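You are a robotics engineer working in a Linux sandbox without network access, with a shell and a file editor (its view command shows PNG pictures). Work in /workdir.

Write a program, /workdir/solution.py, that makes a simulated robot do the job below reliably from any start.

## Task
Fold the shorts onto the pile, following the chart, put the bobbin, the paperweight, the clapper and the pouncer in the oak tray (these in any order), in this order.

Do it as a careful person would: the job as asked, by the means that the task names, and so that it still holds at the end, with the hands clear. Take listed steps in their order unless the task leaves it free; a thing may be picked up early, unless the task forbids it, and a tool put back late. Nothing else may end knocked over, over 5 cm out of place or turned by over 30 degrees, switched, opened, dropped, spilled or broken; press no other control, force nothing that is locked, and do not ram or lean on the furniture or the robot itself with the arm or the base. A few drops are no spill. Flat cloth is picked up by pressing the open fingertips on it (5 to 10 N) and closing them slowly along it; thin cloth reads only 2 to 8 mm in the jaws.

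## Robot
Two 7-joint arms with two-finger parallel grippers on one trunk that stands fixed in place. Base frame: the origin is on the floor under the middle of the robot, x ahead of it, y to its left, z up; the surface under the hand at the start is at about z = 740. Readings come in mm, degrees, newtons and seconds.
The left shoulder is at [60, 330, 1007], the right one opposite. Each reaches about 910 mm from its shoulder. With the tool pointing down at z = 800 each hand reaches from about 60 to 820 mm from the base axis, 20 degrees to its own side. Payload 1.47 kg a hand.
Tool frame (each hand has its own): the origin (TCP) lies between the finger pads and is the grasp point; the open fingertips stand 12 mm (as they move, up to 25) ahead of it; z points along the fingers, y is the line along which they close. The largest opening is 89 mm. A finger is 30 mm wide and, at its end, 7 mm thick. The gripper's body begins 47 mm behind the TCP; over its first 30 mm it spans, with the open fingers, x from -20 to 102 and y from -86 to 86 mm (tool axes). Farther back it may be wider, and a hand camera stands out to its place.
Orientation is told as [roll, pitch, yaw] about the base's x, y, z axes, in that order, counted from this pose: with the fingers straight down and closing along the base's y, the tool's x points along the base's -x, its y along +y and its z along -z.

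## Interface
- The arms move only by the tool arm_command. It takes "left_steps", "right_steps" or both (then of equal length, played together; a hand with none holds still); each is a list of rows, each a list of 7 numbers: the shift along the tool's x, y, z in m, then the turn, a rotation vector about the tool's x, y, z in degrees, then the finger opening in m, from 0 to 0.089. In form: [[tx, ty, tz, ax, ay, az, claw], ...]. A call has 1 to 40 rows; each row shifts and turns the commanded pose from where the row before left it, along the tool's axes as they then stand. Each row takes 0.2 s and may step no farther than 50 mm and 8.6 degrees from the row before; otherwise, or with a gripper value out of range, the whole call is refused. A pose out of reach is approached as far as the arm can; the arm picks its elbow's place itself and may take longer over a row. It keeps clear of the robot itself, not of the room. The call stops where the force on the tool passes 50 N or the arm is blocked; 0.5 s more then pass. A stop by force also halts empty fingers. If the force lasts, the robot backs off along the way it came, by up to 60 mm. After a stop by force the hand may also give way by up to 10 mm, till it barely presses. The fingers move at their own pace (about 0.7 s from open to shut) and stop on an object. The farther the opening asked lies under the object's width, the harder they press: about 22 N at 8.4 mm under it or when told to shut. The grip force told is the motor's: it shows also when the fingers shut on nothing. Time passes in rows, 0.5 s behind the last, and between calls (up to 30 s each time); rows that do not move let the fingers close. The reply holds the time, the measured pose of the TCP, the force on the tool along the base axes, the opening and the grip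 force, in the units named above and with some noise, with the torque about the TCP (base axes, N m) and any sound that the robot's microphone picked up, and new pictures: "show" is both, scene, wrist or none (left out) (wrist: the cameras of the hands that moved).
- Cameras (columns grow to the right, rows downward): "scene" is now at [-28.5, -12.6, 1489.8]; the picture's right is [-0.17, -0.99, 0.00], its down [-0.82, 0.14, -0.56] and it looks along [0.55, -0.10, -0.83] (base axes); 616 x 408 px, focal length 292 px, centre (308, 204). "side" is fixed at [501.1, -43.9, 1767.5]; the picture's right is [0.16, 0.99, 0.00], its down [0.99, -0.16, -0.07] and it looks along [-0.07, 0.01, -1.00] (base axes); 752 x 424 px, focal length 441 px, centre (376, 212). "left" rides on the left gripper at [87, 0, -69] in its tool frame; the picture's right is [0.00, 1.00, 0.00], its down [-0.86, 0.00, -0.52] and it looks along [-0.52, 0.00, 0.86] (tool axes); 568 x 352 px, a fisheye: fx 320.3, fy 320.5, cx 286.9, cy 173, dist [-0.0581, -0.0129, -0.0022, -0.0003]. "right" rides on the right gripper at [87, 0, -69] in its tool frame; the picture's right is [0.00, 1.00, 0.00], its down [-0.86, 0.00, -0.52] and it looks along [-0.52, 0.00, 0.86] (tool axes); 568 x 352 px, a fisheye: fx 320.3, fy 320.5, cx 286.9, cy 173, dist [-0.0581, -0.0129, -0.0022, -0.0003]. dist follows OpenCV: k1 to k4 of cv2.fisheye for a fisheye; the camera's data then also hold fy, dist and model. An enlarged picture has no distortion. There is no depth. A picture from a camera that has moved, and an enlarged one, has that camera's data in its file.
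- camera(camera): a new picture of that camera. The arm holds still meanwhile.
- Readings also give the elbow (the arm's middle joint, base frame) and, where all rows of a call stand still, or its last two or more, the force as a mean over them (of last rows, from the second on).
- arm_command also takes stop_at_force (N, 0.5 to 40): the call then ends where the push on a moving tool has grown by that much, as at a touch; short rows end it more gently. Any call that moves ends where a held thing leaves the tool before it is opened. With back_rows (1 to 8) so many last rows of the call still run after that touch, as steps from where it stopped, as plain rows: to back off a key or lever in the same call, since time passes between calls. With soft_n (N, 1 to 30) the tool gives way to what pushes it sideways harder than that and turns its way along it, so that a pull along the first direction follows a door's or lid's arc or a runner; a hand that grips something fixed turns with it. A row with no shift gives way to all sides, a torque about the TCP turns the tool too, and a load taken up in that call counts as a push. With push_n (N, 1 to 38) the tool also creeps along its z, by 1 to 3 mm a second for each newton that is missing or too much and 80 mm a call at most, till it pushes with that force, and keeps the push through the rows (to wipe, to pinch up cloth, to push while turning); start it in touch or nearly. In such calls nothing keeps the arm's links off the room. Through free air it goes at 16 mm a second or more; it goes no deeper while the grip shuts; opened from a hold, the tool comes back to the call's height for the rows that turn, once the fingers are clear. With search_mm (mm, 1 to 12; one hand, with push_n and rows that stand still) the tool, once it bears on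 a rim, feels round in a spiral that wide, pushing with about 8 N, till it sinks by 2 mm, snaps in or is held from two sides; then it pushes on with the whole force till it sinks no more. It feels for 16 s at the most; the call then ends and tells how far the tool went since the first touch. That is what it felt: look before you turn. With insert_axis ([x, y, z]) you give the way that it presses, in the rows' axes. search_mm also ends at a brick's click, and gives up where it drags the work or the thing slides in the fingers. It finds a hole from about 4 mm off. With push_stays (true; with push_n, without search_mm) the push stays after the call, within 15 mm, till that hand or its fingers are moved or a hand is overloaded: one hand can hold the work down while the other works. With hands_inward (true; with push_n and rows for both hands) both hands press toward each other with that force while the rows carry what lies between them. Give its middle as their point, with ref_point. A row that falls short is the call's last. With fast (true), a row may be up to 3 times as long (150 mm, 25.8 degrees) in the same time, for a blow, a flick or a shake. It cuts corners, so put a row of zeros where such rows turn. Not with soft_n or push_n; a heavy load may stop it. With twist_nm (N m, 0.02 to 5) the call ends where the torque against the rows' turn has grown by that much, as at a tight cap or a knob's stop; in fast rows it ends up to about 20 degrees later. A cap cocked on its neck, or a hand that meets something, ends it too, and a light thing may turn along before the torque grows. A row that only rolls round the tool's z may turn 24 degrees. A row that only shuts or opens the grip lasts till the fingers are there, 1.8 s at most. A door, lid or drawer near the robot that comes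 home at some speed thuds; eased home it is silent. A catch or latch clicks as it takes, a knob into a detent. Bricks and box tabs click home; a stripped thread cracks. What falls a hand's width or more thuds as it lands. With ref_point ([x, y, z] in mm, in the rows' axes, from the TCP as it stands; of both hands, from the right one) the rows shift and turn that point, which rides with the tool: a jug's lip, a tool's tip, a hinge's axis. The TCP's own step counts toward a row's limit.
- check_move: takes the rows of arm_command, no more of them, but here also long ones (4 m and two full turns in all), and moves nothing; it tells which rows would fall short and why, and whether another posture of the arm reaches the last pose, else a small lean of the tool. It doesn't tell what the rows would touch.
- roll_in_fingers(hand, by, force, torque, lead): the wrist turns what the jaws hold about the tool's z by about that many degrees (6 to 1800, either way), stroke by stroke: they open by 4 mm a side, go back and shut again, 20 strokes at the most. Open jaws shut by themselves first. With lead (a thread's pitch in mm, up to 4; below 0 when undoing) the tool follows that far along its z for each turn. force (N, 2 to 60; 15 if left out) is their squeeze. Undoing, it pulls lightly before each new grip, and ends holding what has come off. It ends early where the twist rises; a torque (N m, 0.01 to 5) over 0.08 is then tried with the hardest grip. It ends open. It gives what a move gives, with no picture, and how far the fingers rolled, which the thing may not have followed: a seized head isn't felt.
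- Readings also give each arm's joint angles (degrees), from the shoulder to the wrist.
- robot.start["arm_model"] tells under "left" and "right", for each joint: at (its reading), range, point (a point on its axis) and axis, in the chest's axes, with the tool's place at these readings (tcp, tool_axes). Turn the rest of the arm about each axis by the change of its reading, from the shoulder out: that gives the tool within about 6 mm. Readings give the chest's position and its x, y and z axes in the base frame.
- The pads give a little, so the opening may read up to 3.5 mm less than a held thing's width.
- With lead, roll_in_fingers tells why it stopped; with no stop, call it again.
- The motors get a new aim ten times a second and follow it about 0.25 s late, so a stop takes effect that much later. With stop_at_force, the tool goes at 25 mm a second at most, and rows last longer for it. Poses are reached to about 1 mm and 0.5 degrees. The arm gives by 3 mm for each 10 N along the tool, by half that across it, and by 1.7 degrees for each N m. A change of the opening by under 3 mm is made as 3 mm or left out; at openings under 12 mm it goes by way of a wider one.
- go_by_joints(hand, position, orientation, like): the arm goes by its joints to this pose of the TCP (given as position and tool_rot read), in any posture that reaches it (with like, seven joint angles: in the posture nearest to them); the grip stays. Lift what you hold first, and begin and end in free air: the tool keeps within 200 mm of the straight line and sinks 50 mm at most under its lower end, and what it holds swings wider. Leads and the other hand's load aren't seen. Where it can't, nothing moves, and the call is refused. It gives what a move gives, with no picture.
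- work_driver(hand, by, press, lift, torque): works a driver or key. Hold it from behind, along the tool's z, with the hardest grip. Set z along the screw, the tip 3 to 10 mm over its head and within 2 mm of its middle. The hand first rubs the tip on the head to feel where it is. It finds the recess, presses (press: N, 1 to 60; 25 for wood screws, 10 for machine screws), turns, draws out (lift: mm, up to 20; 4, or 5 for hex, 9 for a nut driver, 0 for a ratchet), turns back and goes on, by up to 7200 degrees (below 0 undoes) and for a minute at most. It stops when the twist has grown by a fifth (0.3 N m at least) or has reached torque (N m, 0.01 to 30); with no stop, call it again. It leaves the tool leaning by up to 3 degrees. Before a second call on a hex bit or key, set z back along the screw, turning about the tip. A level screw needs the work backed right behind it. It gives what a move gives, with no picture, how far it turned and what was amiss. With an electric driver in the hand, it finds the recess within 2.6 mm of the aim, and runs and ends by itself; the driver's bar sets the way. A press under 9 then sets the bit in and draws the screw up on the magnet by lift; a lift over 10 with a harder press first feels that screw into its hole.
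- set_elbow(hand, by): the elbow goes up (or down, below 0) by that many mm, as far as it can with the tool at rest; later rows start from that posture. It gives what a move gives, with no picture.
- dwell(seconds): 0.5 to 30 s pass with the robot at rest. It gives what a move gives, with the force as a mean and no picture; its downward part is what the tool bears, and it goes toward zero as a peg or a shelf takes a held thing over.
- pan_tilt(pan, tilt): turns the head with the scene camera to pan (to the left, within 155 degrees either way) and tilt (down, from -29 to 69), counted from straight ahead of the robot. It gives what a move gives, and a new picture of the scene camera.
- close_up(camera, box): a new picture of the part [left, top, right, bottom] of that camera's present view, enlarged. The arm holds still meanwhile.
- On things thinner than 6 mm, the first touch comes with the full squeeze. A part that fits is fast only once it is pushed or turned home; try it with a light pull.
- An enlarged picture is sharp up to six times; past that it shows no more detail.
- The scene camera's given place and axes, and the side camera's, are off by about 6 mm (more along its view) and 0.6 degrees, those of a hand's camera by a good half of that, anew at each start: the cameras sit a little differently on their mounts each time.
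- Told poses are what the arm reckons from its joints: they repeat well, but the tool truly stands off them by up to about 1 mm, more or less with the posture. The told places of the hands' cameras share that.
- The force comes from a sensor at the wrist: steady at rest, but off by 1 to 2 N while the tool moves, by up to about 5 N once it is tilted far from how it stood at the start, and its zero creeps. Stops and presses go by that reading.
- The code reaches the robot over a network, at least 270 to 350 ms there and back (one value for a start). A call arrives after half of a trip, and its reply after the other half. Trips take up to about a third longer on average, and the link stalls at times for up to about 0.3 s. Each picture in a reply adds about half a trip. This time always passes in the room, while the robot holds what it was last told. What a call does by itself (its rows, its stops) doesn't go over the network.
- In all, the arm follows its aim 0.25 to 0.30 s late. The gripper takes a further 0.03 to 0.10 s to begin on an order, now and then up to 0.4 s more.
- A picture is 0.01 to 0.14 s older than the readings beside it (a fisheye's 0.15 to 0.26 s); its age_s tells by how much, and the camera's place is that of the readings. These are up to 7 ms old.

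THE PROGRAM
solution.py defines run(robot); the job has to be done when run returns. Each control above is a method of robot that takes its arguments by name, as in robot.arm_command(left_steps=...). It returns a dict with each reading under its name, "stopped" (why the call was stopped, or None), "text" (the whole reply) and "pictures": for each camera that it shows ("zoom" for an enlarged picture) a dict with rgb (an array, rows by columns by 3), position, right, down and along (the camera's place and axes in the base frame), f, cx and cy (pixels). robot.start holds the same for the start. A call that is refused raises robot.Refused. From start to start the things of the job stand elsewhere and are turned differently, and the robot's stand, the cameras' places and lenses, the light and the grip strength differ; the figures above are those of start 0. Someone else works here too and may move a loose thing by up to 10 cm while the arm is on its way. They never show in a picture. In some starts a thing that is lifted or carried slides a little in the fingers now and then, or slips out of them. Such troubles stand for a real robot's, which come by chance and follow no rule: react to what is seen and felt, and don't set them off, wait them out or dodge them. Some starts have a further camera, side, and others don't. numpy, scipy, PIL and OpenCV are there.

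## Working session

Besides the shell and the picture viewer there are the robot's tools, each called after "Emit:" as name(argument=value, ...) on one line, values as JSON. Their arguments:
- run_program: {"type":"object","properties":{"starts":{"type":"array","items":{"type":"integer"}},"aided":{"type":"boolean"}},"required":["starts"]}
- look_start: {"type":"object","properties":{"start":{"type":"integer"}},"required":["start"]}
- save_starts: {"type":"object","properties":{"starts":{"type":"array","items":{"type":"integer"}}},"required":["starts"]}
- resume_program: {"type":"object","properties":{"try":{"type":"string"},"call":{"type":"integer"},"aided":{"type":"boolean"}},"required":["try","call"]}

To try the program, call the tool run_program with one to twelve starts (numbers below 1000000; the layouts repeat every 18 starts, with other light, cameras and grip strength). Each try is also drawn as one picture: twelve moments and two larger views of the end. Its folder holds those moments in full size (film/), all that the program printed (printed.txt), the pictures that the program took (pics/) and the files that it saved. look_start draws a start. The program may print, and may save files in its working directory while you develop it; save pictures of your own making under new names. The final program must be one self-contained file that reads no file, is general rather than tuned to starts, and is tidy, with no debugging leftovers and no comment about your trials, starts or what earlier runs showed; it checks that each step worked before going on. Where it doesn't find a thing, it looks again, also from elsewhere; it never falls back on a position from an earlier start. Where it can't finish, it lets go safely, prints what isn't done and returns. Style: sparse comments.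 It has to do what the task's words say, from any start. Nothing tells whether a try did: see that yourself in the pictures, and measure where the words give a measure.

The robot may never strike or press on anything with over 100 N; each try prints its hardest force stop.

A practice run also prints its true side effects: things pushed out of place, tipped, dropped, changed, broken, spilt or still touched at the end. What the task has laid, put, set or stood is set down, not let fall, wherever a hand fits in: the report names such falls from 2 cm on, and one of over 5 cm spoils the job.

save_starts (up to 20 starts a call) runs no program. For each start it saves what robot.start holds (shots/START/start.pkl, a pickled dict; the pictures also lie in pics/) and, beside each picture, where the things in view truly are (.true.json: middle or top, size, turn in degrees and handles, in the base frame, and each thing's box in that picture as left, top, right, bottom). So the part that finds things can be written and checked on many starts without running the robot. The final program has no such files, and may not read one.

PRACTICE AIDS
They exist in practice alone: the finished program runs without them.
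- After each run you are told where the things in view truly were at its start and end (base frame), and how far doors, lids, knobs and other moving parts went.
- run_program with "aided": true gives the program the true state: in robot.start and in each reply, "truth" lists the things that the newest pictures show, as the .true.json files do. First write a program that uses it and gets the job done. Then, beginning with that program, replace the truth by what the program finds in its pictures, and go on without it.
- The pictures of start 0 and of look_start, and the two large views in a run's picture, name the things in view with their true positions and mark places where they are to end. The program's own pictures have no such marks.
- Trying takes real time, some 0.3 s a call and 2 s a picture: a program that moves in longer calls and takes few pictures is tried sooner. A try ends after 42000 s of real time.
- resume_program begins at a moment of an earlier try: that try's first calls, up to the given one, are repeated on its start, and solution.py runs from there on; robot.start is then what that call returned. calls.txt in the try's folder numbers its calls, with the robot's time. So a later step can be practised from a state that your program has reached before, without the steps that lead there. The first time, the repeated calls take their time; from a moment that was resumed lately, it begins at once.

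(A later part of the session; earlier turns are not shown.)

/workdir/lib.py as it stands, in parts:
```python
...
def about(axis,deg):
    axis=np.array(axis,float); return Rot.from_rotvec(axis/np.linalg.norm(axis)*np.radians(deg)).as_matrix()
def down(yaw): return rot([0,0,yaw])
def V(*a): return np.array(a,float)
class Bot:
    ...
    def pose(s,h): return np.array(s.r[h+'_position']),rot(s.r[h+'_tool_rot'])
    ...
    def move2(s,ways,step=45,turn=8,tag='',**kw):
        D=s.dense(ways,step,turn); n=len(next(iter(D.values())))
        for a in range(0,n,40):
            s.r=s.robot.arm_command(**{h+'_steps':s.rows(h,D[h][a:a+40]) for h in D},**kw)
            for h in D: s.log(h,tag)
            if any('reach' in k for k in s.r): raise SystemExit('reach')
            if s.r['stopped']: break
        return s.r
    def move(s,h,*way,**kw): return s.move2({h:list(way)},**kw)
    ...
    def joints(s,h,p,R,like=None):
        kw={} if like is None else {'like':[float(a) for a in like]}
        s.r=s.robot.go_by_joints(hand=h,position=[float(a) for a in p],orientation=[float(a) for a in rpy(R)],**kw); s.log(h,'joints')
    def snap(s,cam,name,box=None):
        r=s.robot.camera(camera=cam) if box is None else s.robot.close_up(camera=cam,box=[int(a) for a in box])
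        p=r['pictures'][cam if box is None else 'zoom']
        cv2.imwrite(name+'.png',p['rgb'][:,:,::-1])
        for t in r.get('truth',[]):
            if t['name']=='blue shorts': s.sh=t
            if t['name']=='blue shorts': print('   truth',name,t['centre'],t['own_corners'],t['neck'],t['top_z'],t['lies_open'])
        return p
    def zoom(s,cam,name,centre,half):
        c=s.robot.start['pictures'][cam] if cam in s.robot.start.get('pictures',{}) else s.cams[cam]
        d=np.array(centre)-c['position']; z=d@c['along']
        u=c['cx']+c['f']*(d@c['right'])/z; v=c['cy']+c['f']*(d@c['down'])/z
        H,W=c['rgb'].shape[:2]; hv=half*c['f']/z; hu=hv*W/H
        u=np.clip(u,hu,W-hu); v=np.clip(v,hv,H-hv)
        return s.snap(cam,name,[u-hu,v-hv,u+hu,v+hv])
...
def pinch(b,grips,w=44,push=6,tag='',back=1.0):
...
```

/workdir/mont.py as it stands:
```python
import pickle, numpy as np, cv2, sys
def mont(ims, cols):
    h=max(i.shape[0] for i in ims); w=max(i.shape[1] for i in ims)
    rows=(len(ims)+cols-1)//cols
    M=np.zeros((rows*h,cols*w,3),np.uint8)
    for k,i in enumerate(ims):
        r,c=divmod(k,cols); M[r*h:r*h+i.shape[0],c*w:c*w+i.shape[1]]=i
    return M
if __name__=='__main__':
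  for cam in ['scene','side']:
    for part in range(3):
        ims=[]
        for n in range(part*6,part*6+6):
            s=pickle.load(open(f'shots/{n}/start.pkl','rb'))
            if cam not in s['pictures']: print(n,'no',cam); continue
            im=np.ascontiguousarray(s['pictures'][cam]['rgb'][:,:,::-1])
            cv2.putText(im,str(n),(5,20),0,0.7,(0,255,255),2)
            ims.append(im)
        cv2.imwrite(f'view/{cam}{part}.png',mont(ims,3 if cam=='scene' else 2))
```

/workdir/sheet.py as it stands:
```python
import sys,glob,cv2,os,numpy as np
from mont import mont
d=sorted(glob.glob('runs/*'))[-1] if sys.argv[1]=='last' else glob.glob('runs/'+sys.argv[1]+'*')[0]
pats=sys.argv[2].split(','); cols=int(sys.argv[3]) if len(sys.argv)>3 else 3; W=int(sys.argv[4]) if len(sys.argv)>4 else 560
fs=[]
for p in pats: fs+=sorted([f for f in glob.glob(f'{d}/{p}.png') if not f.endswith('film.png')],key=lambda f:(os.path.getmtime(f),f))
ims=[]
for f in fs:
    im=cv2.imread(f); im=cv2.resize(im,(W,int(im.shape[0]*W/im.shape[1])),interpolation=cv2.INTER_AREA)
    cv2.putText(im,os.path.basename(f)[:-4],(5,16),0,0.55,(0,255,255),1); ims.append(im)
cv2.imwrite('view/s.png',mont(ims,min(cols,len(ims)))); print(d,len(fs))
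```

Emit:
run_program(starts=[2], aided=true)

```text
start 2: the program ran to its end; ended at 53 s after 24 calls; force stops 0; side effects: none; picture: runs/005_start2/film.png
truly, at the start (base frame, mm): blue shorts middle [584.0, -250.0, 743.0], its own corners (two of the hem, then the upper outer ends) [[403.0, -10.0, 748.0], [403.0, -490.0, 748.0], [767.0, -397.0, 748.0], [766.0, -105.0, 752.0]], the middle of its top edge [767.0, -250.0, 742.0], 100% lying open; bobbin middle [426.0, 171.0, 760.0], turned 2.0 degrees; hem tray top [678.0, 69.0, 744.0], turned -83.0 degrees; paperweight middle [584.0, 249.0, 758.0], turned 89.0 degrees; clapper middle [453.0, 265.0, 756.0], turned 145.0 degrees; pouncer middle [501.0, 56.0, 753.0], turned 24.0 degrees; oak tray middle [678.0, 69.0, 752.0], turned -83.0 degrees
truly, at the end (base frame, mm): blue shorts middle [585.0, -150.0, 747.0], its own corners (two of the hem, then the upper outer ends) [[404.0, -8.0, 745.0], [407.0, -68.0, 754.0], [761.0, -115.0, 764.0], [767.0, -107.0, 749.0]], the middle of its top edge [767.0, -248.0, 748.0], 51% lying open; bobbin middle [426.0, 171.0, 760.0], turned 2.0 degrees; hem tray top [678.0, 69.0, 744.0], turned -83.0 degrees; paperweight middle [584.0, 249.0, 758.0], turned 89.0 degrees; clapper middle [453.0, 265.0, 756.0], turned 145.0 degrees; pouncer middle [501.0, 56.0, 753.0], turned 24.0 degrees; folded grey shorts middle [594.0, -663.0, 763.0], turned -87.0 degrees; folded grey shorts middle [591.0, -665.0, 747.0], turned -89.0 degrees; oak tray middle [678.0, 69.0, 752.0], turned -83.0 degrees
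.0, 747.0], [760.0, -377.0, 749.0], [767.0, -107.0, 751.0]] [766.0, -252.0, 742.0] 775.0 0.93
   truth a_r [584.0, -240.0, 745.0] [[404.0, -9.0, 746.0], [411.0, -400.0, 747.0], [760.0, -377.0, 749.0], [767.0, -107.0, 751.0]] [766.0, -252.0, 742.0] 775.0 0.93
arc t=33.8 rt=220 left p=[428.9, -207.8, 947.7] rot=[34.4, -6.0, -171.5] F=[0.7, -0.1, -0.7] w=1.5 gf=19.7 q=[73, 22, -25, 102, 52, 39, 25]  
arc t=33.8 rt=220 right p=[740.0, -228.8, 868.8] rot=[2.9, -9.0, -15.1] F=[-0.4, 0.0, 0.2] w=4.8 gf=2.5 q=[-16, 47, 38, 75, -33, 58, -139]  
   truth b_s [583.0, -192.0, 781.0] [[404.0, -9.0, 746.0], [409.0, -234.0, 908.0], [759.0, -233.0, 848.0], [767.0, -107.0, 752.0]] [766.0, -251.0, 742.0] 935.0 0.59
arc t=37.0 rt=261 left p=[429.8, -33.5, 779.0] rot=[0.2, 0.1, -135.2] F=[0.9, -0.7, -0.2] w=1.5 gf=20.0 q=[83, 32, -41, 116, 31, 42, 67]  
arc t=37.0 rt=261 right p=[744.9, -131.8, 778.7] rot=[2.3, -9.9, -15.2] F=[-0.5, 0.0, 1.3] w=5.3 gf=3.4 q=[-2, 59, 32, 67, -39, 53, -129]  
   truth c_s [585.0, -149.0, 748.0] [[404.0, -8.0, 745.0], [414.0, -64.0, 757.0], [764.0, -136.0, 758.0], [767.0, -108.0, 749.0]] [766.0, -243.0, 755.0] 784.0 0.5
   truth c_l [585.0, -149.0, 748.0] [[404.0, -8.0, 745.0], [414.0, -64.0, 757.0], [763.0, -136.0, 758.0], [767.0, -108.0, 749.0]] [766.0, -243.0, 755.0] 784.0 0.5
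   truth c_r [585.0, -149.0, 748.0] [[404.0, -8.0, 745.0], [414.0, -64.0, 757.0], [763.0, -136.0, 758.0], [767.0, -108.0, 749.0]] [766.0, -243.0, 755.0] 784.0 0.5
rel t=41.3 rt=325 left p=[408.1, -13.1, 848.2] rot=[0.2, 0.1, -135.2] F=[0.0, -0.4, -0.1] w=23.5 gf=0.1 q=[93, 19, -51, 121, 20, 47, 74]  
rel t=41.3 rt=325 right p=[744.9, -102.0, 846.7] rot=[2.3, -9.9, -15.1] F=[0.4, -0.2, 0.1] w=24.4 gf=0.0 q=[0, 56, 34, 61, -36, 61, -130]  
 t=45.0 rt=334 left p=[380.4, 199.9, 951.0] rot=[-0.2, 0.0, -90.2] F=[0.3, -0.2, -0.1] w=23.5 gf=0.1 q=[76, -35, -47, 140, -27, 67, 135]  
 t=45.0 rt=334 right p=[450.1, -399.4, 951.8] rot=[2.5, -9.9, -15.2] F=[0.2, 0.1, 0.1] w=24.4 gf=0.1 q=[-5, -20, -4, 142, 0, 47, -175]  
   truth d_s [585.0, -150.0, 747.0] [[404.0, -8.0, 745.0], [407.0, -68.0, 754.0], [761.0, -115.0, 764.0], [767.0, -107.0, 749.0]] [767.0, -248.0, 748.0] 783.0 0.51
   truth d_t [585.0, -150.0, 747.0] [[404.0, -8.0, 745.0], [407.0, -68.0, 754.0], [761.0, -115.0, 764.0], [767.0, -107.0, 749.0]] [767.0, -248.0, 748.0] 783.0 0.51
joints t=52.8 rt=354 right p=[450.4, -399.6, 949.8] rot=[-0.2, 0.1, 89.8] F=[0.3, -0.3, -0.2] w=24.4 gf=0.2 q=[-19, -13, 8, 133, 2, 59, 78]
```

```bash
cd /workdir; python3 sheet.py last '?_*,a0_s' 3 500; head -22 $(ls -d runs/* | tail -1)/printed.txt | cut -c1-170
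```

```text
runs/005_start2 9
joints t=5.1 rt=11 right p=[453.0, -435.3, 850.1] rot=[-0.1, 0.1, 90.1] F=[0.4, -0.1, 0.2] w=88.9 gf=0.0 q=[-1, -1, -14, 139, 0, 41, 75]  
 t=7.2 rt=20 right p=[452.5, -434.7, 766.0] rot=[0.0, 0.0, 90.1] F=[-0.2, 0.1, 0.9] w=50.4 gf=0.0 q=[-1, 11, -12, 142, 5, 26, 71]  
 t=8.4 rt=33 right p=[452.5, -434.7, 765.5] rot=[0.0, 0.0, 90.1] F=[-0.6, 0.6, 3.3] w=50.4 gf=0.6 q=[-1, 11, -12, 142, 5, 26, 71]  
slide t=10.9 rt=60 right p=[452.5, -360.0, 824.5] rot=[0.0, 0.1, 90.1] F=[0.3, -0.2, -0.3] w=50.4 gf=0.1 q=[6, 0, -10, 143, 0, 36, 85]  
joints t=16.6 rt=78 right p=[732.9, -390.2, 899.8] rot=[2.6, -9.7, -15.3] F=[0.2, -0.1, 0.2] w=50.4 gf=0.0 q=[-33, 43, 41, 78, -31, 58, -153]  
   truth a0_s [584.0, -240.0, 744.0] [[403.0, -9.0, 746.0], [395.0, -413.0, 742.0], [760.0, -399.0, 746.0], [766.0, -105.0, 751.0]] [767.0, -250.0, 742.0] 778.0 0.94
joints t=21.3 rt=90 left p=[394.3, -352.8, 860.1] rot=[-0.1, 29.7, 134.9] F=[-0.1, -0.2, -0.4] w=88.9 gf=0.1 q=[91, 54, -38, 75, 31, 32, 6]  
f1 over t=23.6 rt=94 left p=[397.1, -398.7, 797.4] rot=[0.2, 30.2, 135.2] F=[-0.2, -0.2, -0.5] w=49.9 gf=0.1 q=[85, 70, -35, 55, 30, 34, 13]  
f1 over t=23.6 rt=94 right p=[738.7, -395.8, 795.6] rot=[2.5, -9.6, -14.8] F=[0.3, -0.1, 0.4] w=50.4 gf=0.0 q=[-31, 52, 36, 80, -36, 48, -151]  
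f1 down t=25.9 rt=110 left p=[395.4, -398.7, 769.3] rot=[0.2, 30.3, 135.1] F=[-0.3, 0.0, 0.6] w=49.9 gf=0.2 q=[84, 72, -34, 54, 30, 32, 13]  
f1 down t=25.9 rt=110 right p=[738.7, -396.6, 768.9] rot=[2.5, -9.6, -14.8] F=[0.5, 0.1, 0.2] w=50.4 gf=0.0 q=[-30, 55, 34, 80, -37, 45, -151]  
f1 press t=27.1 rt=126 left p=[396.9, -400.2, 768.5] rot=[0.1, 30.4, 135.1] F=[-1.2, 1.2, 4.2] w=50.4 gf=0.9 q=[84, 73, -34, 53, 30, 32, 14]  
f1 press t=27.1 rt=126 right p=[739.9, -396.0, 766.0] rot=[2.6, -9.6, -14.8] F=[-1.7, -0.1, 4.1] w=50.4 gf=0.1 q=[-30, 55, 34, 79, -37, 45, -151]  
f1 close t=29.4 rt=157 left p=[414.4, -384.1, 770.2] rot=[0.1, 30.6, 135.1] F=[-1.0, -0.5, 5.5] w=1.5 gf=19.7 q=[83, 70, -33, 58, 30, 29, 10]  
f1 close t=29.4 rt=157 right p=[741.1, -372.7, 768.9] rot=[2.5, -10.1, -15.1] F=[-1.1, -1.7, 7.4] w=5.3 gf=2.9 q=[-28, 54, 34, 80, -38, 45, -148]  
   truth a_l [584.0, -240.0, 745.0] [[404.0, -9.0, 746.0], [411.0, -400.0, 747.0], [760.0, -377.0, 749.0], [767.0, -107.0, 751.0]] [766.0, -252.0, 742.0] 775.0 0.93
   truth a_r [584.0, -240.0, 745.0] [[404.0, -9.0, 746.0], [411.0, -400.0, 747.0], [760.0, -377.0, 749.0], [767.0, -107.0, 751.0]] [766.0, -252.0, 742.0] 775.0 0.93
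arc t=33.8 rt=220 left p=[428.9, -207.8, 947.7] rot=[34.4, -6.0, -171.5] F=[0.7, -0.1, -0.7] w=1.5 gf=19.7 q=[73, 22, -25, 102, 52, 39, 25]  
arc t=33.8 rt=220 right p=[740.0, -228.8, 868.8] rot=[2.9, -9.0, -15.1] F=[-0.4, 0.0, 0.2] w=4.8 gf=2.5 q=[-16, 47, 38, 75, -33, 58, -139]  
   truth b_s [583.0, -192.0, 781.0] [[404.0, -9.0, 746.0], [409.0, -234.0, 908.0], [759.0, -233.0, 848.0], [767.0, -107.0, 752.0]] [766.0, -251.0, 742.0] 935.0 0.59
arc t=37.0 rt=261 left p=[429.8, -33.5, 779.0] rot=[0.2, 0.1, -135.2] F=[0.9, -0.7, -0.2] w=1.5 gf=20.0 q=[83, 32, -41, 116, 31, 42, 67]  
arc t=37.0 rt=261 right p=[744.9, -131.8, 778.7] rot=[2.3, -9.9, -15.2] F=[-0.5, 0.0, 1.3] w=5.3 gf=3.4 q=[-2, 59, 32, 67, -39, 53, -129]  
```

View /workdir/view/s.png

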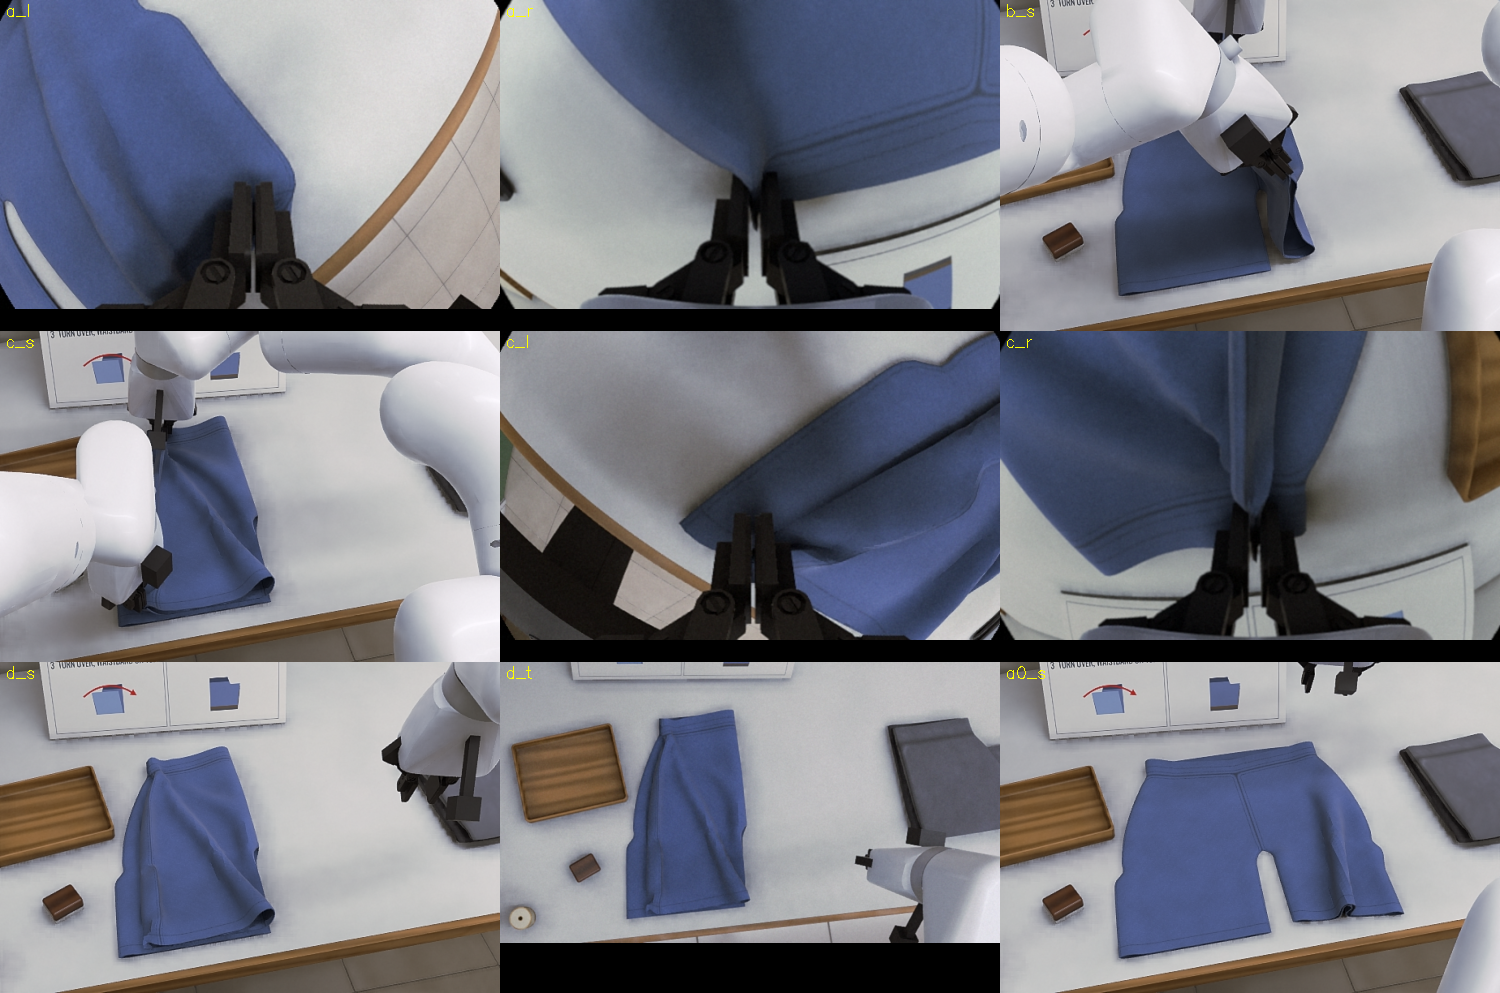

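```bash
cd /workdir; cat >> lib.py <<'E'
def tcp(tip,R): return np.array(tip,float)-R[:,2]*22
def tip(b,h):
    p,R=b.pose(h); return p+R[:,2]*22
def release(b,outs,w=24,tag='rel'):
    P={h:b.pose(h)[0] for h in outs}
    b.move2({h:[(P[h]+V(0,0,1),None,w),(P[h]+V(0,0,3),None,w),(P[h]+o*18+V(0,0,8),),(P[h]+o*28+V(0,0,25),),(P[h]+o*28+V(0,0,70),)] for h,o in outs.items()},tag=tag)
E
cat > e4.py <<'E'
def run(robot):
    b=Bot(robot)
    x0,yc=303,-100
    C=V(x0+182,yc,743)
    Rw=about([0,-1,0],10)@down(-15)
    b.joints('right',V(x0+330,yc-146,880),Rw,like=[-25,50,50,70,-25,60,-150])
    b.joints('left',V(x0+20,yc-200,850),down(180),like=[60,30,0,100,0,60,60])
    pinch(b,{'left':((x0+17,yc-240+26),(0,-1),down(180)),'right':((x0+346,yc-147+26),(0,-1),Rw)},tag='f1 ')
    tl,tr=tip(b,'left'),tip(b,'right'); X=tl[0]
    K=[(tl+V(0,5,20),tr+V(0,3,12),0),(V(X,yc-120,740+105),V(tr[0],yc-70,740+70),22),(V(X,yc-28,740+195),V(tr[0],yc-20,740+112),38),
       (V(X,yc+30,740+200),V(tr[0],yc+20,740+112),35),(V(X,yc+125,740+110),V(tr[0],yc+78,740+68),20),(V(X,yc+200,768),V(tr[0],yc+112,768),3),(V(X,yc+211,756),V(tr[0],yc+120,757),0)]
    ways={'left':[],'right':[]}
    for a,c,t in K:
        R=about([-1,0,0],t)@down(180); ways['left'].append((tcp(a,R),R)); ways['right'].append((tcp(c,Rw),Rw))
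    b.move2({h:w[:4] for h,w in ways.items()},step=35,tag='arc'); b.zoom('scene','b_s',C,260)
    b.move2({h:w[4:] for h,w in ways.items()},step=35,tag='arc')
    release(b,{'left':V(0,1,0),'right':V(0,1,0)})
    b.move2({'left':[(V(330,260,900),down(-90))],'right':[(V(450,-300,900),)]},turn=8.5)
    b.joints('right',V(330,-200,880),down(90),like=[20,0,0,130,0,50,110])
    b.zoom('scene','c_s',C,260); b.zoom('side','c_t',C,260)
    b.move2({'left':[(V(x0+10,yc+218,820),)],'right':[(V(x0+10,yc+52,820),)]})
    pinch(b,{'left':((x0+32,yc+218),(-1,0),down(-90)),'right':((x0+32,yc+52),(-1,0),down(90))},w=50,tag='f2 ')
    b.snap('left','d_l'); b.snap('right','d_r')
    T={h:tip(b,h) for h in('left','right')}
    path=[(38,18),(90,70),(135,118),(165,120),(215,75),(255,38),(266,24)]
    b.move2({h:[(tcp(V(x0+u,T[h][1],740+z),b.pose(h)[1]),) for u,z in path] for h in T},step=30,tag='f2')
    b.zoom('scene','e_s',C,260)
    release(b,{'left':V(1,0,0),'right':V(1,0,0)})
    b.move2({'left':[(V(350,330,950),)],'right':[(V(400,-200,900),)]})
    b.zoom('scene','f_s',C+V(70,110,0),170); b.zoom('side','f_t',C+V(70,110,0),170)
E
cat lib.py e4.py > solution.py
```

```text
(no output)
```

Emit:
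run_program(starts=[6], aided=true)

```text
start 6: the program ran to its end; ended at 51 s after 27 calls; force stops 0; side effects: none; picture: runs/006_start6/film.png
truly, at the start (base frame, mm): blue shorts middle [484.0, -100.0, 743.0], its own corners (two of the hem, then the upper outer ends) [[303.0, 140.0, 748.0], [303.0, -340.0, 748.0], [667.0, -248.0, 748.0], [666.0, 45.0, 752.0]], the middle of its top edge [667.0, -100.0, 742.0], 100% lying open; bobbin middle [385.0, 346.0, 760.0], turned -13.0 degrees; hem tray top [636.0, 224.0, 744.0], turned 13.0 degrees; paperweight middle [486.0, 402.0, 758.0], turned -41.0 degrees; clapper middle [315.0, 399.0, 756.0], turned 79.0 degrees; pouncer middle [443.0, 270.0, 753.0], turned 169.0 degrees; oak tray middle [636.0, 224.0, 752.0], turned 13.0 degrees
truly, at the end (base frame, mm): blue shorts middle [538.0, 5.0, 751.0], its own corners (two of the hem, then the upper outer ends) [[570.0, 128.0, 761.0], [604.0, 113.0, 743.0], [661.0, 30.0, 768.0], [667.0, 41.0, 749.0]], the middle of its top edge [666.0, -99.0, 750.0], 34% lying open; bobbin middle [385.0, 346.0, 760.0], turned -13.0 degrees; hem tray top [647.0, 225.0, 744.0], turned 14.0 degrees; paperweight middle [486.0, 402.0, 758.0], turned -41.0 degrees; clapper middle [315.0, 399.0, 756.0], turned 79.0 degrees; pouncer middle [443.0, 270.0, 753.0], turned 169.0 degrees; folded grey shorts middle [490.0, -506.0, 763.0], turned -81.0 degrees; folded grey shorts middle [487.0, -503.0, 747.0], turned -84.0 degrees; oak tray middle [647.0, 225.0, 752.0], turned 14.0 degrees; folding chart middle [841.0, -208.0, 873.0], turned -93.0 degrees
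49.9 gf=0.2 q=[20, 2, 28, 147, -1, 30, 139]  
f2 down t=35.9 rt=226 left p=[310.4, 118.0, 767.4] rot=[0.0, 0.0, -90.1] F=[-0.2, 0.1, 1.5] w=49.6 gf=0.5 q=[-1, 0, 41, 158, 1, 22, 129]  
f2 down t=35.9 rt=226 right p=[310.6, -48.5, 767.3] rot=[0.2, 0.0, 89.9] F=[0.0, -0.1, 1.8] w=50.4 gf=0.3 q=[20, 7, 26, 148, -7, 25, 144]  
f2 press t=37.1 rt=242 left p=[311.2, 117.9, 766.5] rot=[0.2, 0.0, -90.0] F=[-0.1, 0.7, 3.8] w=49.9 gf=0.0 q=[-1, 0, 41, 158, 0, 22, 129]  
f2 press t=37.1 rt=242 right p=[311.0, -48.4, 766.3] rot=[-0.1, 0.0, 89.8] F=[-0.1, -0.8, 4.4] w=50.4 gf=0.7 q=[20, 7, 26, 148, -8, 24, 144]  
f2 close t=39.4 rt=280 left p=[335.9, 116.1, 769.3] rot=[0.2, -0.2, -89.9] F=[-2.5, -1.7, 8.1] w=4.8 gf=6.7 q=[-3, 2, 39, 154, -4, 23, 130]  
f2 close t=39.4 rt=280 right p=[334.4, -47.7, 769.0] rot=[0.0, -0.3, 90.1] F=[-2.9, 0.8, 7.2] w=8.8 gf=27.8 q=[19, 9, 25, 145, -8, 26, 142]  
   truth d_l [489.0, 4.0, 747.0] [[336.0, 135.0, 745.0], [335.0, 111.0, 771.0], [662.0, 36.0, 768.0], [667.0, 41.0, 749.0]] [666.0, -96.0, 753.0] 773.0 0.48
   truth d_r [489.0, 4.0, 747.0] [[336.0, 135.0, 745.0], [335.0, 111.0, 771.0], [662.0, 36.0, 768.0], [667.0, 41.0, 749.0]] [666.0, -96.0, 753.0] 773.0 0.48
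f2 t=44.9 rt=359 left p=[572.3, 116.4, 789.7] rot=[0.8, 0.1, -89.7] F=[-0.4, -0.3, 12.2] w=4.0 gf=4.0 q=[-1, 32, 26, 107, -20, 43, 127]  
f2 t=44.9 rt=359 right p=[569.5, -48.6, 782.7] rot=[0.3, 0.3, 90.0] F=[0.3, -0.1, 0.0] w=6.8 gf=23.7 q=[15, 36, 15, 99, -12, 46, 127]  
   truth e_s [540.0, 6.0, 752.0] [[571.0, 132.0, 763.0], [572.0, 111.0, 791.0], [662.0, 30.0, 768.0], [667.0, 41.0, 749.0]] [666.0, -99.0, 750.0] 791.0 0.32
rel t=47.2 rt=394 left p=[597.6, 118.6, 851.8] rot=[-0.2, 0.0, -89.7] F=[-0.1, 0.1, -0.6] w=24.0 gf=0.0 q=[-1, 30, 27, 99, -16, 54, 122]  
rel t=47.2 rt=394 right p=[597.2, -48.8, 852.9] rot=[0.4, 0.2, 89.9] F=[0.2, -0.4, -0.3] w=23.6 gf=0.1 q=[15, 33, 15, 90, -10, 57, 124]  
 t=50.4 rt=400 left p=[350.8, 329.7, 950.6] rot=[-0.2, 0.0, -89.7] F=[0.2, -0.2, -0.4] w=24.0 gf=0.2 q=[-18, -36, 16, 150, 10, 65, 80]  
 t=50.4 rt=400 right p=[399.2, -200.2, 898.4] rot=[0.2, -0.2, 89.8] F=[0.7, -0.2, 0.3] w=24.0 gf=0.0 q=[4, -15, 16, 144, 6, 50, 106]  
   truth f_s [538.0, 5.0, 751.0] [[570.0, 128.0, 761.0], [604.0, 113.0, 743.0], [661.0, 30.0, 768.0], [667.0, 41.0, 749.0]] [666.0, -99.0, 750.0] 783.0 0.34
   truth f_t [538.0, 5.0, 751.0] [[570.0, 128.0, 761.0], [604.0, 113.0, 743.0], [661.0, 30.0, 768.0], [667.0, 41.0, 749.0]] [666.0, -99.0, 750.0] 783.0 0.34
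```

```bash
cd /workdir; python3 sheet.py last '?_*' 3 500; grep -E "close|truth [bc]_s" $(ls -d runs/* | tail -1)/printed.txt | cut -c1-170; tail -3 $(ls -d runs/* | tail -1)/calls.txt
```

```text
runs/006_start6 8
f1 close t=11.9 rt=85 left p=[321.4, -316.0, 767.5] rot=[0.7, 0.3, -180.0] F=[1.0, -1.6, 5.1] w=2.9 gf=7.2 q=[68, 59, 0, 58, 0, 60, 67]  
f1 close t=11.9 rt=85 right p=[648.5, -223.3, 768.5] rot=[2.6, -10.0, -15.6] F=[-1.1, -2.2, 6.7] w=4.3 gf=27.6 q=[-22, 41, 36, 105, -43, 36, -125]  
   truth b_s [484.0, -40.0, 782.0] [[305.0, 140.0, 746.0], [305.0, -72.0, 937.0], [664.0, -83.0, 851.0], [667.0, 41.0, 751.0]] [667.0, -102.0, 742.0] 947.0 0.57
   truth c_s [486.0, 3.0, 747.0] [[305.0, 141.0, 744.0], [305.0, 115.0, 753.0], [663.0, 37.0, 767.0], [667.0, 41.0, 748.0]] [667.0, -96.0, 753.0] 774.0 0.51
f2 close t=39.4 rt=280 left p=[335.9, 116.1, 769.3] rot=[0.2, -0.2, -89.9] F=[-2.5, -1.7, 8.1] w=4.8 gf=6.7 q=[-3, 2, 39, 154, -4, 23, 130]  
f2 close t=39.4 rt=280 right p=[334.4, -47.7, 769.0] rot=[0.0, -0.3, 90.1] F=[-2.9, 0.8, 7.2] w=8.8 gf=27.8 q=[19, 9, 25, 145, -8, 26, 142]  
25 50.4 s arm_command
26 50.6 s close_up
27 51.1 s close_up
```

View /workdir/view/s.png

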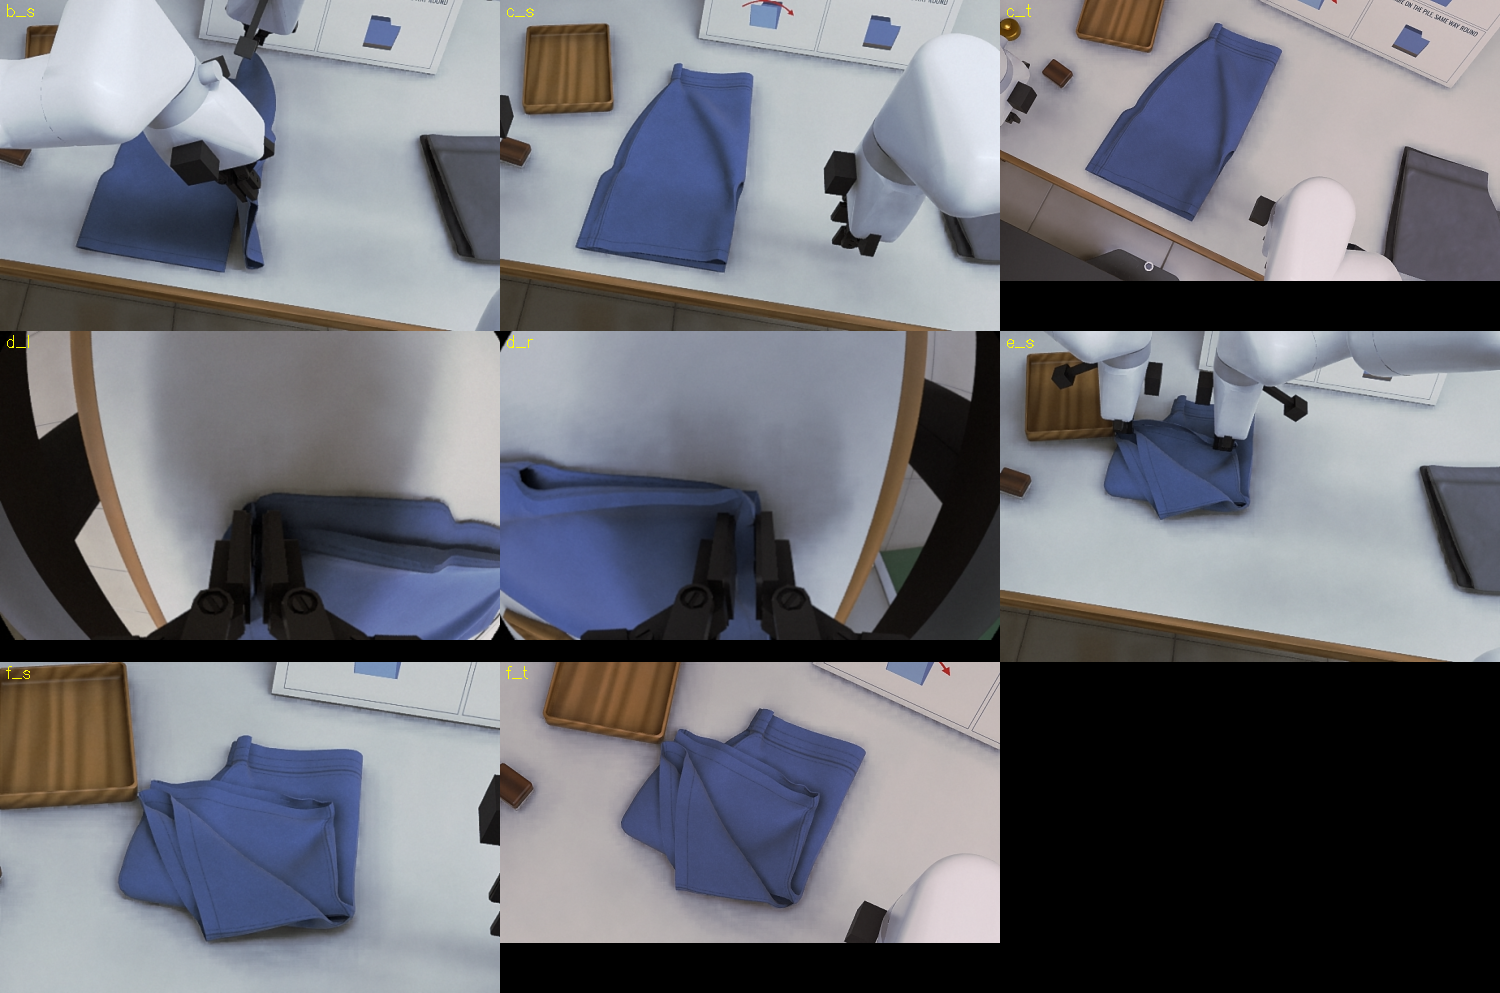

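```bash
cd /workdir; python3 -c "
import cv2,numpy as np
from mont import mont
def g(f,box,k):
    im=cv2.imread(f)[box[1]:box[3],box[0]:box[2]].astype(np.float32)
    im=np.clip((im/255)**0.8*300,0,255).astype(np.uint8)
    return cv2.resize(im,None,fx=k,fy=k,interpolation=cv2.INTER_CUBIC)
d='runs/006_start6/'
cv2.imwrite('view/s.png',mont([g(d+'c_s.png',(70,60,350,350),2.6),g(d+'c_t.png',(80,10,380,290),2.6),g(d+'d_l.png',(200,150,480,350),2.7),g(d+'d_r.png',(100,130,380,330),2.7)],2))
"
```

```text
(no output)
```

View /workdir/view/s.png

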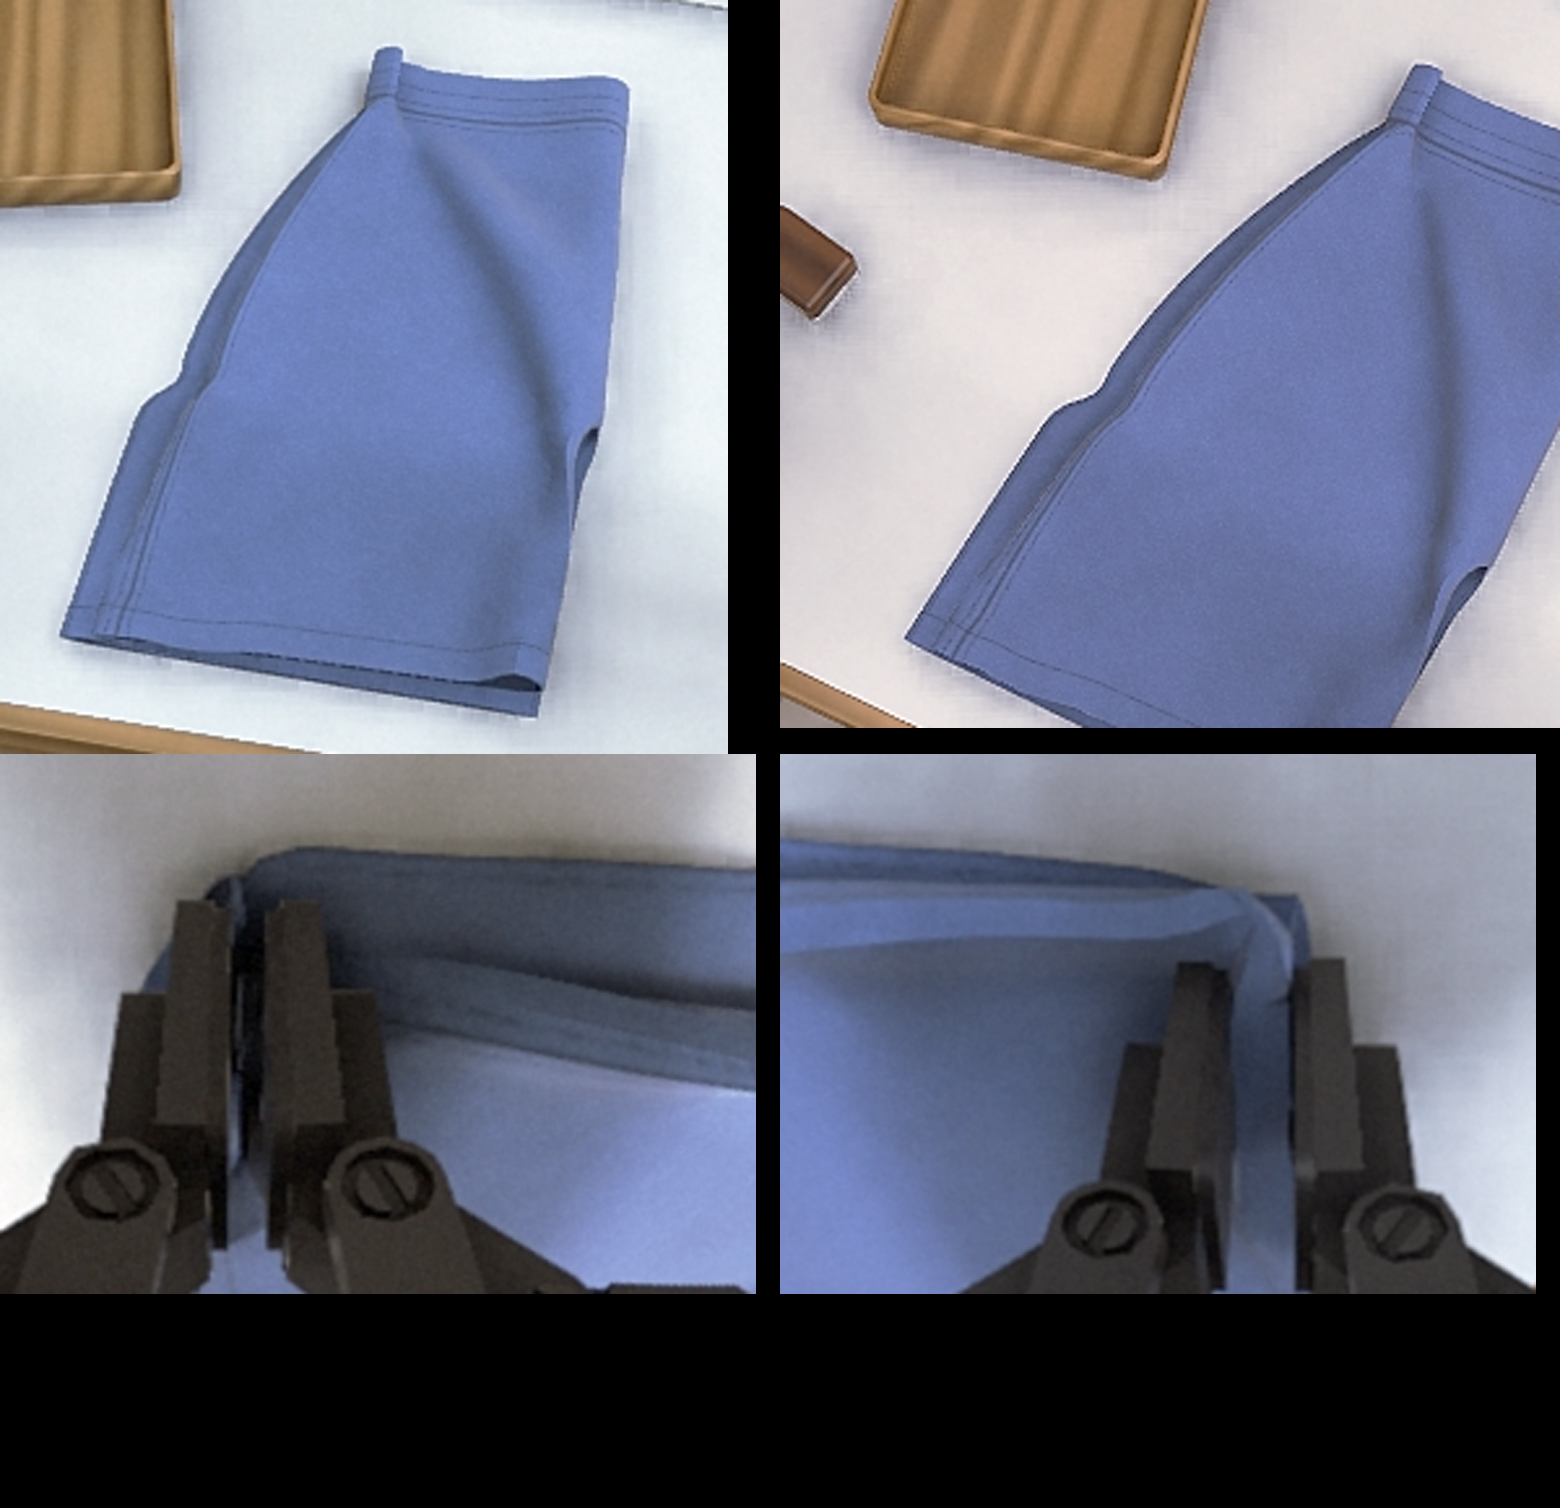

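```bash
cd /workdir; cat > e5.py <<'E'
def run(robot):
    b=Bot(robot)
    b.cams={c:robot.camera(camera=c)['pictures'][c] for c in('scene','side')}
    x0,yc=303,-100
    C=V(x0+250,yc+110,743)
    pinch(b,{'right':((x0+147+35,yc+106),(-1,0),down(90))},w=64,tag='f3 ')
    b.snap('right','a_r')
    t=tip(b,'right'); R=down(90)
    b.move('right',(tcp(t+V(10,0,25),R),),(tcp(t+V(60,0,100),R),),step=30)
    b.zoom('scene','b_s',C+V(0,0,50),200)
    b.move('right',(tcp(t+V(100,0,170),R),),(tcp(t+V(100,0,240),R),),step=30)
    b.zoom('scene','c_s',C+V(0,0,120),200)
    a=np.radians(9); U=V(np.cos(a),np.sin(a),0); W=V(-np.sin(a),np.cos(a),0); P=V(490,-506,771)
    g=P+W*15
    b.move('right',(tcp(V(560,-250,1010),down(180)),down(180)),step=25,turn=6)
    b.zoom('scene','d_s',V(560,-250,900),200)
    R=down(279)
    b.move('right',(tcp(g+U*105+V(0,0,235),R),R),step=25,turn=6)
    b.zoom('scene','e_s',P+V(50,0,100),200)
    b.move('right',(tcp(g+U*105+V(0,0,200),R),),(tcp(g+U*5+V(0,0,105),R),),step=25)
    b.zoom('scene','f_s',P+V(0,0,50),200)
    b.move('right',(tcp(g-U*75+V(0,0,28),R),),(tcp(g-U*85+V(0,0,10),R),),step=25)
    b.snap('right','g_r')
    release(b,{'right':-U},w=36)
    b.move('right',(V(400,-650,1000),down(200)))
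    b.zoom('scene','h_s',P,170); b.zoom('side','h_t',P,170)
E
cat lib.py e5.py > solution.py
```

```text
(no output)
```

Emit:
resume_program(try="runs/006_start6", call=27, aided=true)

```text
start 6: the program ran to its end; ended at 85 s after 23 calls; force stops 0; side effects: none; picture: runs/007_start6/film.png
truly, at the start (base frame, mm): blue shorts middle [484.0, -100.0, 743.0], its own corners (two of the hem, then the upper outer ends) [[303.0, 140.0, 748.0], [303.0, -340.0, 748.0], [667.0, -248.0, 748.0], [666.0, 45.0, 752.0]], the middle of its top edge [667.0, -100.0, 742.0], 100% lying open; bobbin middle [385.0, 346.0, 760.0], turned -13.0 degrees; hem tray top [636.0, 224.0, 744.0], turned 13.0 degrees; paperweight middle [486.0, 402.0, 758.0], turned -41.0 degrees; clapper middle [315.0, 399.0, 756.0], turned 79.0 degrees; pouncer middle [443.0, 270.0, 753.0], turned 169.0 degrees; oak tray middle [636.0, 224.0, 752.0], turned 13.0 degrees
truly, at the end (base frame, mm): blue shorts middle [478.0, -496.0, 787.0], its own corners (two of the hem, then the upper outer ends) [[492.0, -599.0, 772.0], [543.0, -592.0, 777.0], [540.0, -516.0, 773.0], [608.0, -509.0, 774.0]], the middle of its top edge [585.0, -386.0, 773.0], 33% lying open; bobbin middle [385.0, 346.0, 760.0], turned -13.0 degrees; hem tray top [647.0, 225.0, 744.0], turned 14.0 degrees; paperweight middle [486.0, 402.0, 758.0], turned -41.0 degrees; clapper middle [315.0, 399.0, 756.0], turned 79.0 degrees; pouncer middle [443.0, 270.0, 753.0], turned 169.0 degrees; folded grey shorts middle [490.0, -506.0, 763.0], turned -81.0 degrees; folded grey shorts middle [487.0, -503.0, 747.0], turned -84.0 degrees; oak tray middle [647.0, 225.0, 752.0], turned 14.0 degrees
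.0, 744.0], [664.0, 31.0, 767.0], [670.0, 40.0, 749.0]] [666.0, -100.0, 749.0] 789.0 0.3
 t=61.9 rt=129 right p=[545.6, 6.4, 868.4] rot=[0.0, 0.0, 90.1] F=[-0.1, -0.6, -1.2] w=8.8 gf=26.3 q=[17, 30, 20, 94, -12, 57, 132]  
   truth b_s [571.0, 5.0, 788.0] [[584.0, 121.0, 754.0], [600.0, 116.0, 741.0], [665.0, 31.0, 767.0], [670.0, 41.0, 749.0]] [668.0, -100.0, 749.0] 883.0 0.21
 t=64.3 rt=172 right p=[585.5, 8.9, 1014.5] rot=[0.0, 0.0, 90.0] F=[0.5, 0.0, -1.2] w=8.8 gf=26.6 q=[20, 33, 19, 65, -10, 83, 128]  
   truth c_s [586.0, 8.0, 910.0] [[598.0, 106.0, 880.0], [575.0, 103.0, 849.0], [614.0, 44.0, 784.0], [573.0, 51.0, 773.0]] [598.0, -85.0, 774.0] 1028.0 0.1
 t=68.7 rt=245 right p=[559.6, -250.1, 1033.3] rot=[0.2, 0.1, 179.9] F=[0.1, 0.2, -1.6] w=8.4 gf=24.8 q=[-13, 5, 24, 99, -2, 74, 11]  
   truth d_s [558.0, -252.0, 925.0] [[465.0, -236.0, 895.0], [465.0, -256.0, 864.0], [522.0, -217.0, 800.0], [512.0, -259.0, 789.0]] [647.0, -257.0, 787.0] 1044.0 0.1
 t=73.4 rt=344 right p=[591.5, -474.4, 1028.7] rot=[0.1, 0.0, -80.7] F=[0.5, 0.1, -1.4] w=7.9 gf=24.2 q=[-31, 15, 18, 88, -4, 76, -111]  
   truth e_s [595.0, -477.0, 918.0] [[588.0, -569.0, 890.0], [608.0, -568.0, 858.0], [563.0, -520.0, 795.0], [606.0, -523.0, 783.0]] [585.0, -392.0, 778.0] 1038.0 0.09
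 t=76.3 rt=387 right p=[492.3, -489.5, 897.6] rot=[0.1, 0.1, -80.8] F=[1.1, 0.0, -0.8] w=7.9 gf=23.8 q=[-35, 3, 15, 125, -1, 51, -118]  
   truth f_s [538.0, -487.0, 818.0] [[491.0, -600.0, 773.0], [563.0, -581.0, 772.0], [568.0, -523.0, 779.0], [619.0, -516.0, 741.0]] [584.0, -391.0, 762.0] 908.0 0.22
 t=78.8 rt=433 right p=[406.6, -506.7, 808.9] rot=[0.8, -0.5, -80.7] F=[1.6, -0.9, 9.6] w=8.8 gf=25.8 q=[-38, 1, 11, 146, 0, 32, -126]  
   truth g_r [481.0, -495.0, 787.0] [[492.0, -599.0, 773.0], [543.0, -590.0, 777.0], [540.0, -515.0, 773.0], [607.0, -510.0, 775.0]] [585.0, -386.0, 773.0] 823.0 0.29
rel t=81.2 rt=476 right p=[377.1, -509.3, 873.4] rot=[0.0, 0.1, -80.9] F=[0.2, -0.1, -0.2] w=35.5 gf=0.2 q=[-43, -12, 14, 146, 4, 45, -132]  
 t=84.0 rt=482 right p=[399.8, -650.2, 999.9] rot=[0.2, 0.2, -160.0] F=[0.1, 0.1, -0.5] w=35.5 gf=0.1 q=[-53, -1, 10, 113, 0, 67, -63]  
   truth h_s [478.0, -496.0, 787.0] [[492.0, -599.0, 772.0], [543.0, -592.0, 777.0], [540.0, -516.0, 773.0], [608.0, -509.0, 774.0]] [585.0, -386.0, 773.0] 817.0 0.33
   truth h_t [478.0, -496.0, 787.0] [[492.0, -599.0, 772.0], [543.0, -592.0, 777.0], [540.0, -516.0, 773.0], [608.0, -509.0, 774.0]] [585.0, -386.0, 773.0] 817.0 0.33
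```

```bash
cd /workdir; python3 sheet.py last '?_*' 3 500; grep -E "close|truth [bc]_s" $(ls -d runs/* | tail -1)/printed.txt | cut -c1-170; tail -3 $(ls -d runs/* | tail -1)/calls.txt
```

```text
runs/007_start6 9
f3 close t=59.6 rt=90 right p=[485.0, 8.3, 773.8] rot=[-0.3, -0.4, 90.3] F=[-2.5, 0.6, 7.7] w=9.6 gf=28.0 q=[19, 31, 20, 111, -16, 40, 139]  
   truth b_s [571.0, 5.0, 788.0] [[584.0, 121.0, 754.0], [600.0, 116.0, 741.0], [665.0, 31.0, 767.0], [670.0, 41.0, 749.0]] [668.0, -100.0, 749.0] 883.0 0.21
   truth c_s [586.0, 8.0, 910.0] [[598.0, 106.0, 880.0], [575.0, 103.0, 849.0], [614.0, 44.0, 784.0], [573.0, 51.0, 773.0]] [598.0, -85.0, 774.0] 1028.0 0.1
48 84.0 s arm_command
49 84.3 s close_up
50 84.8 s close_up
```

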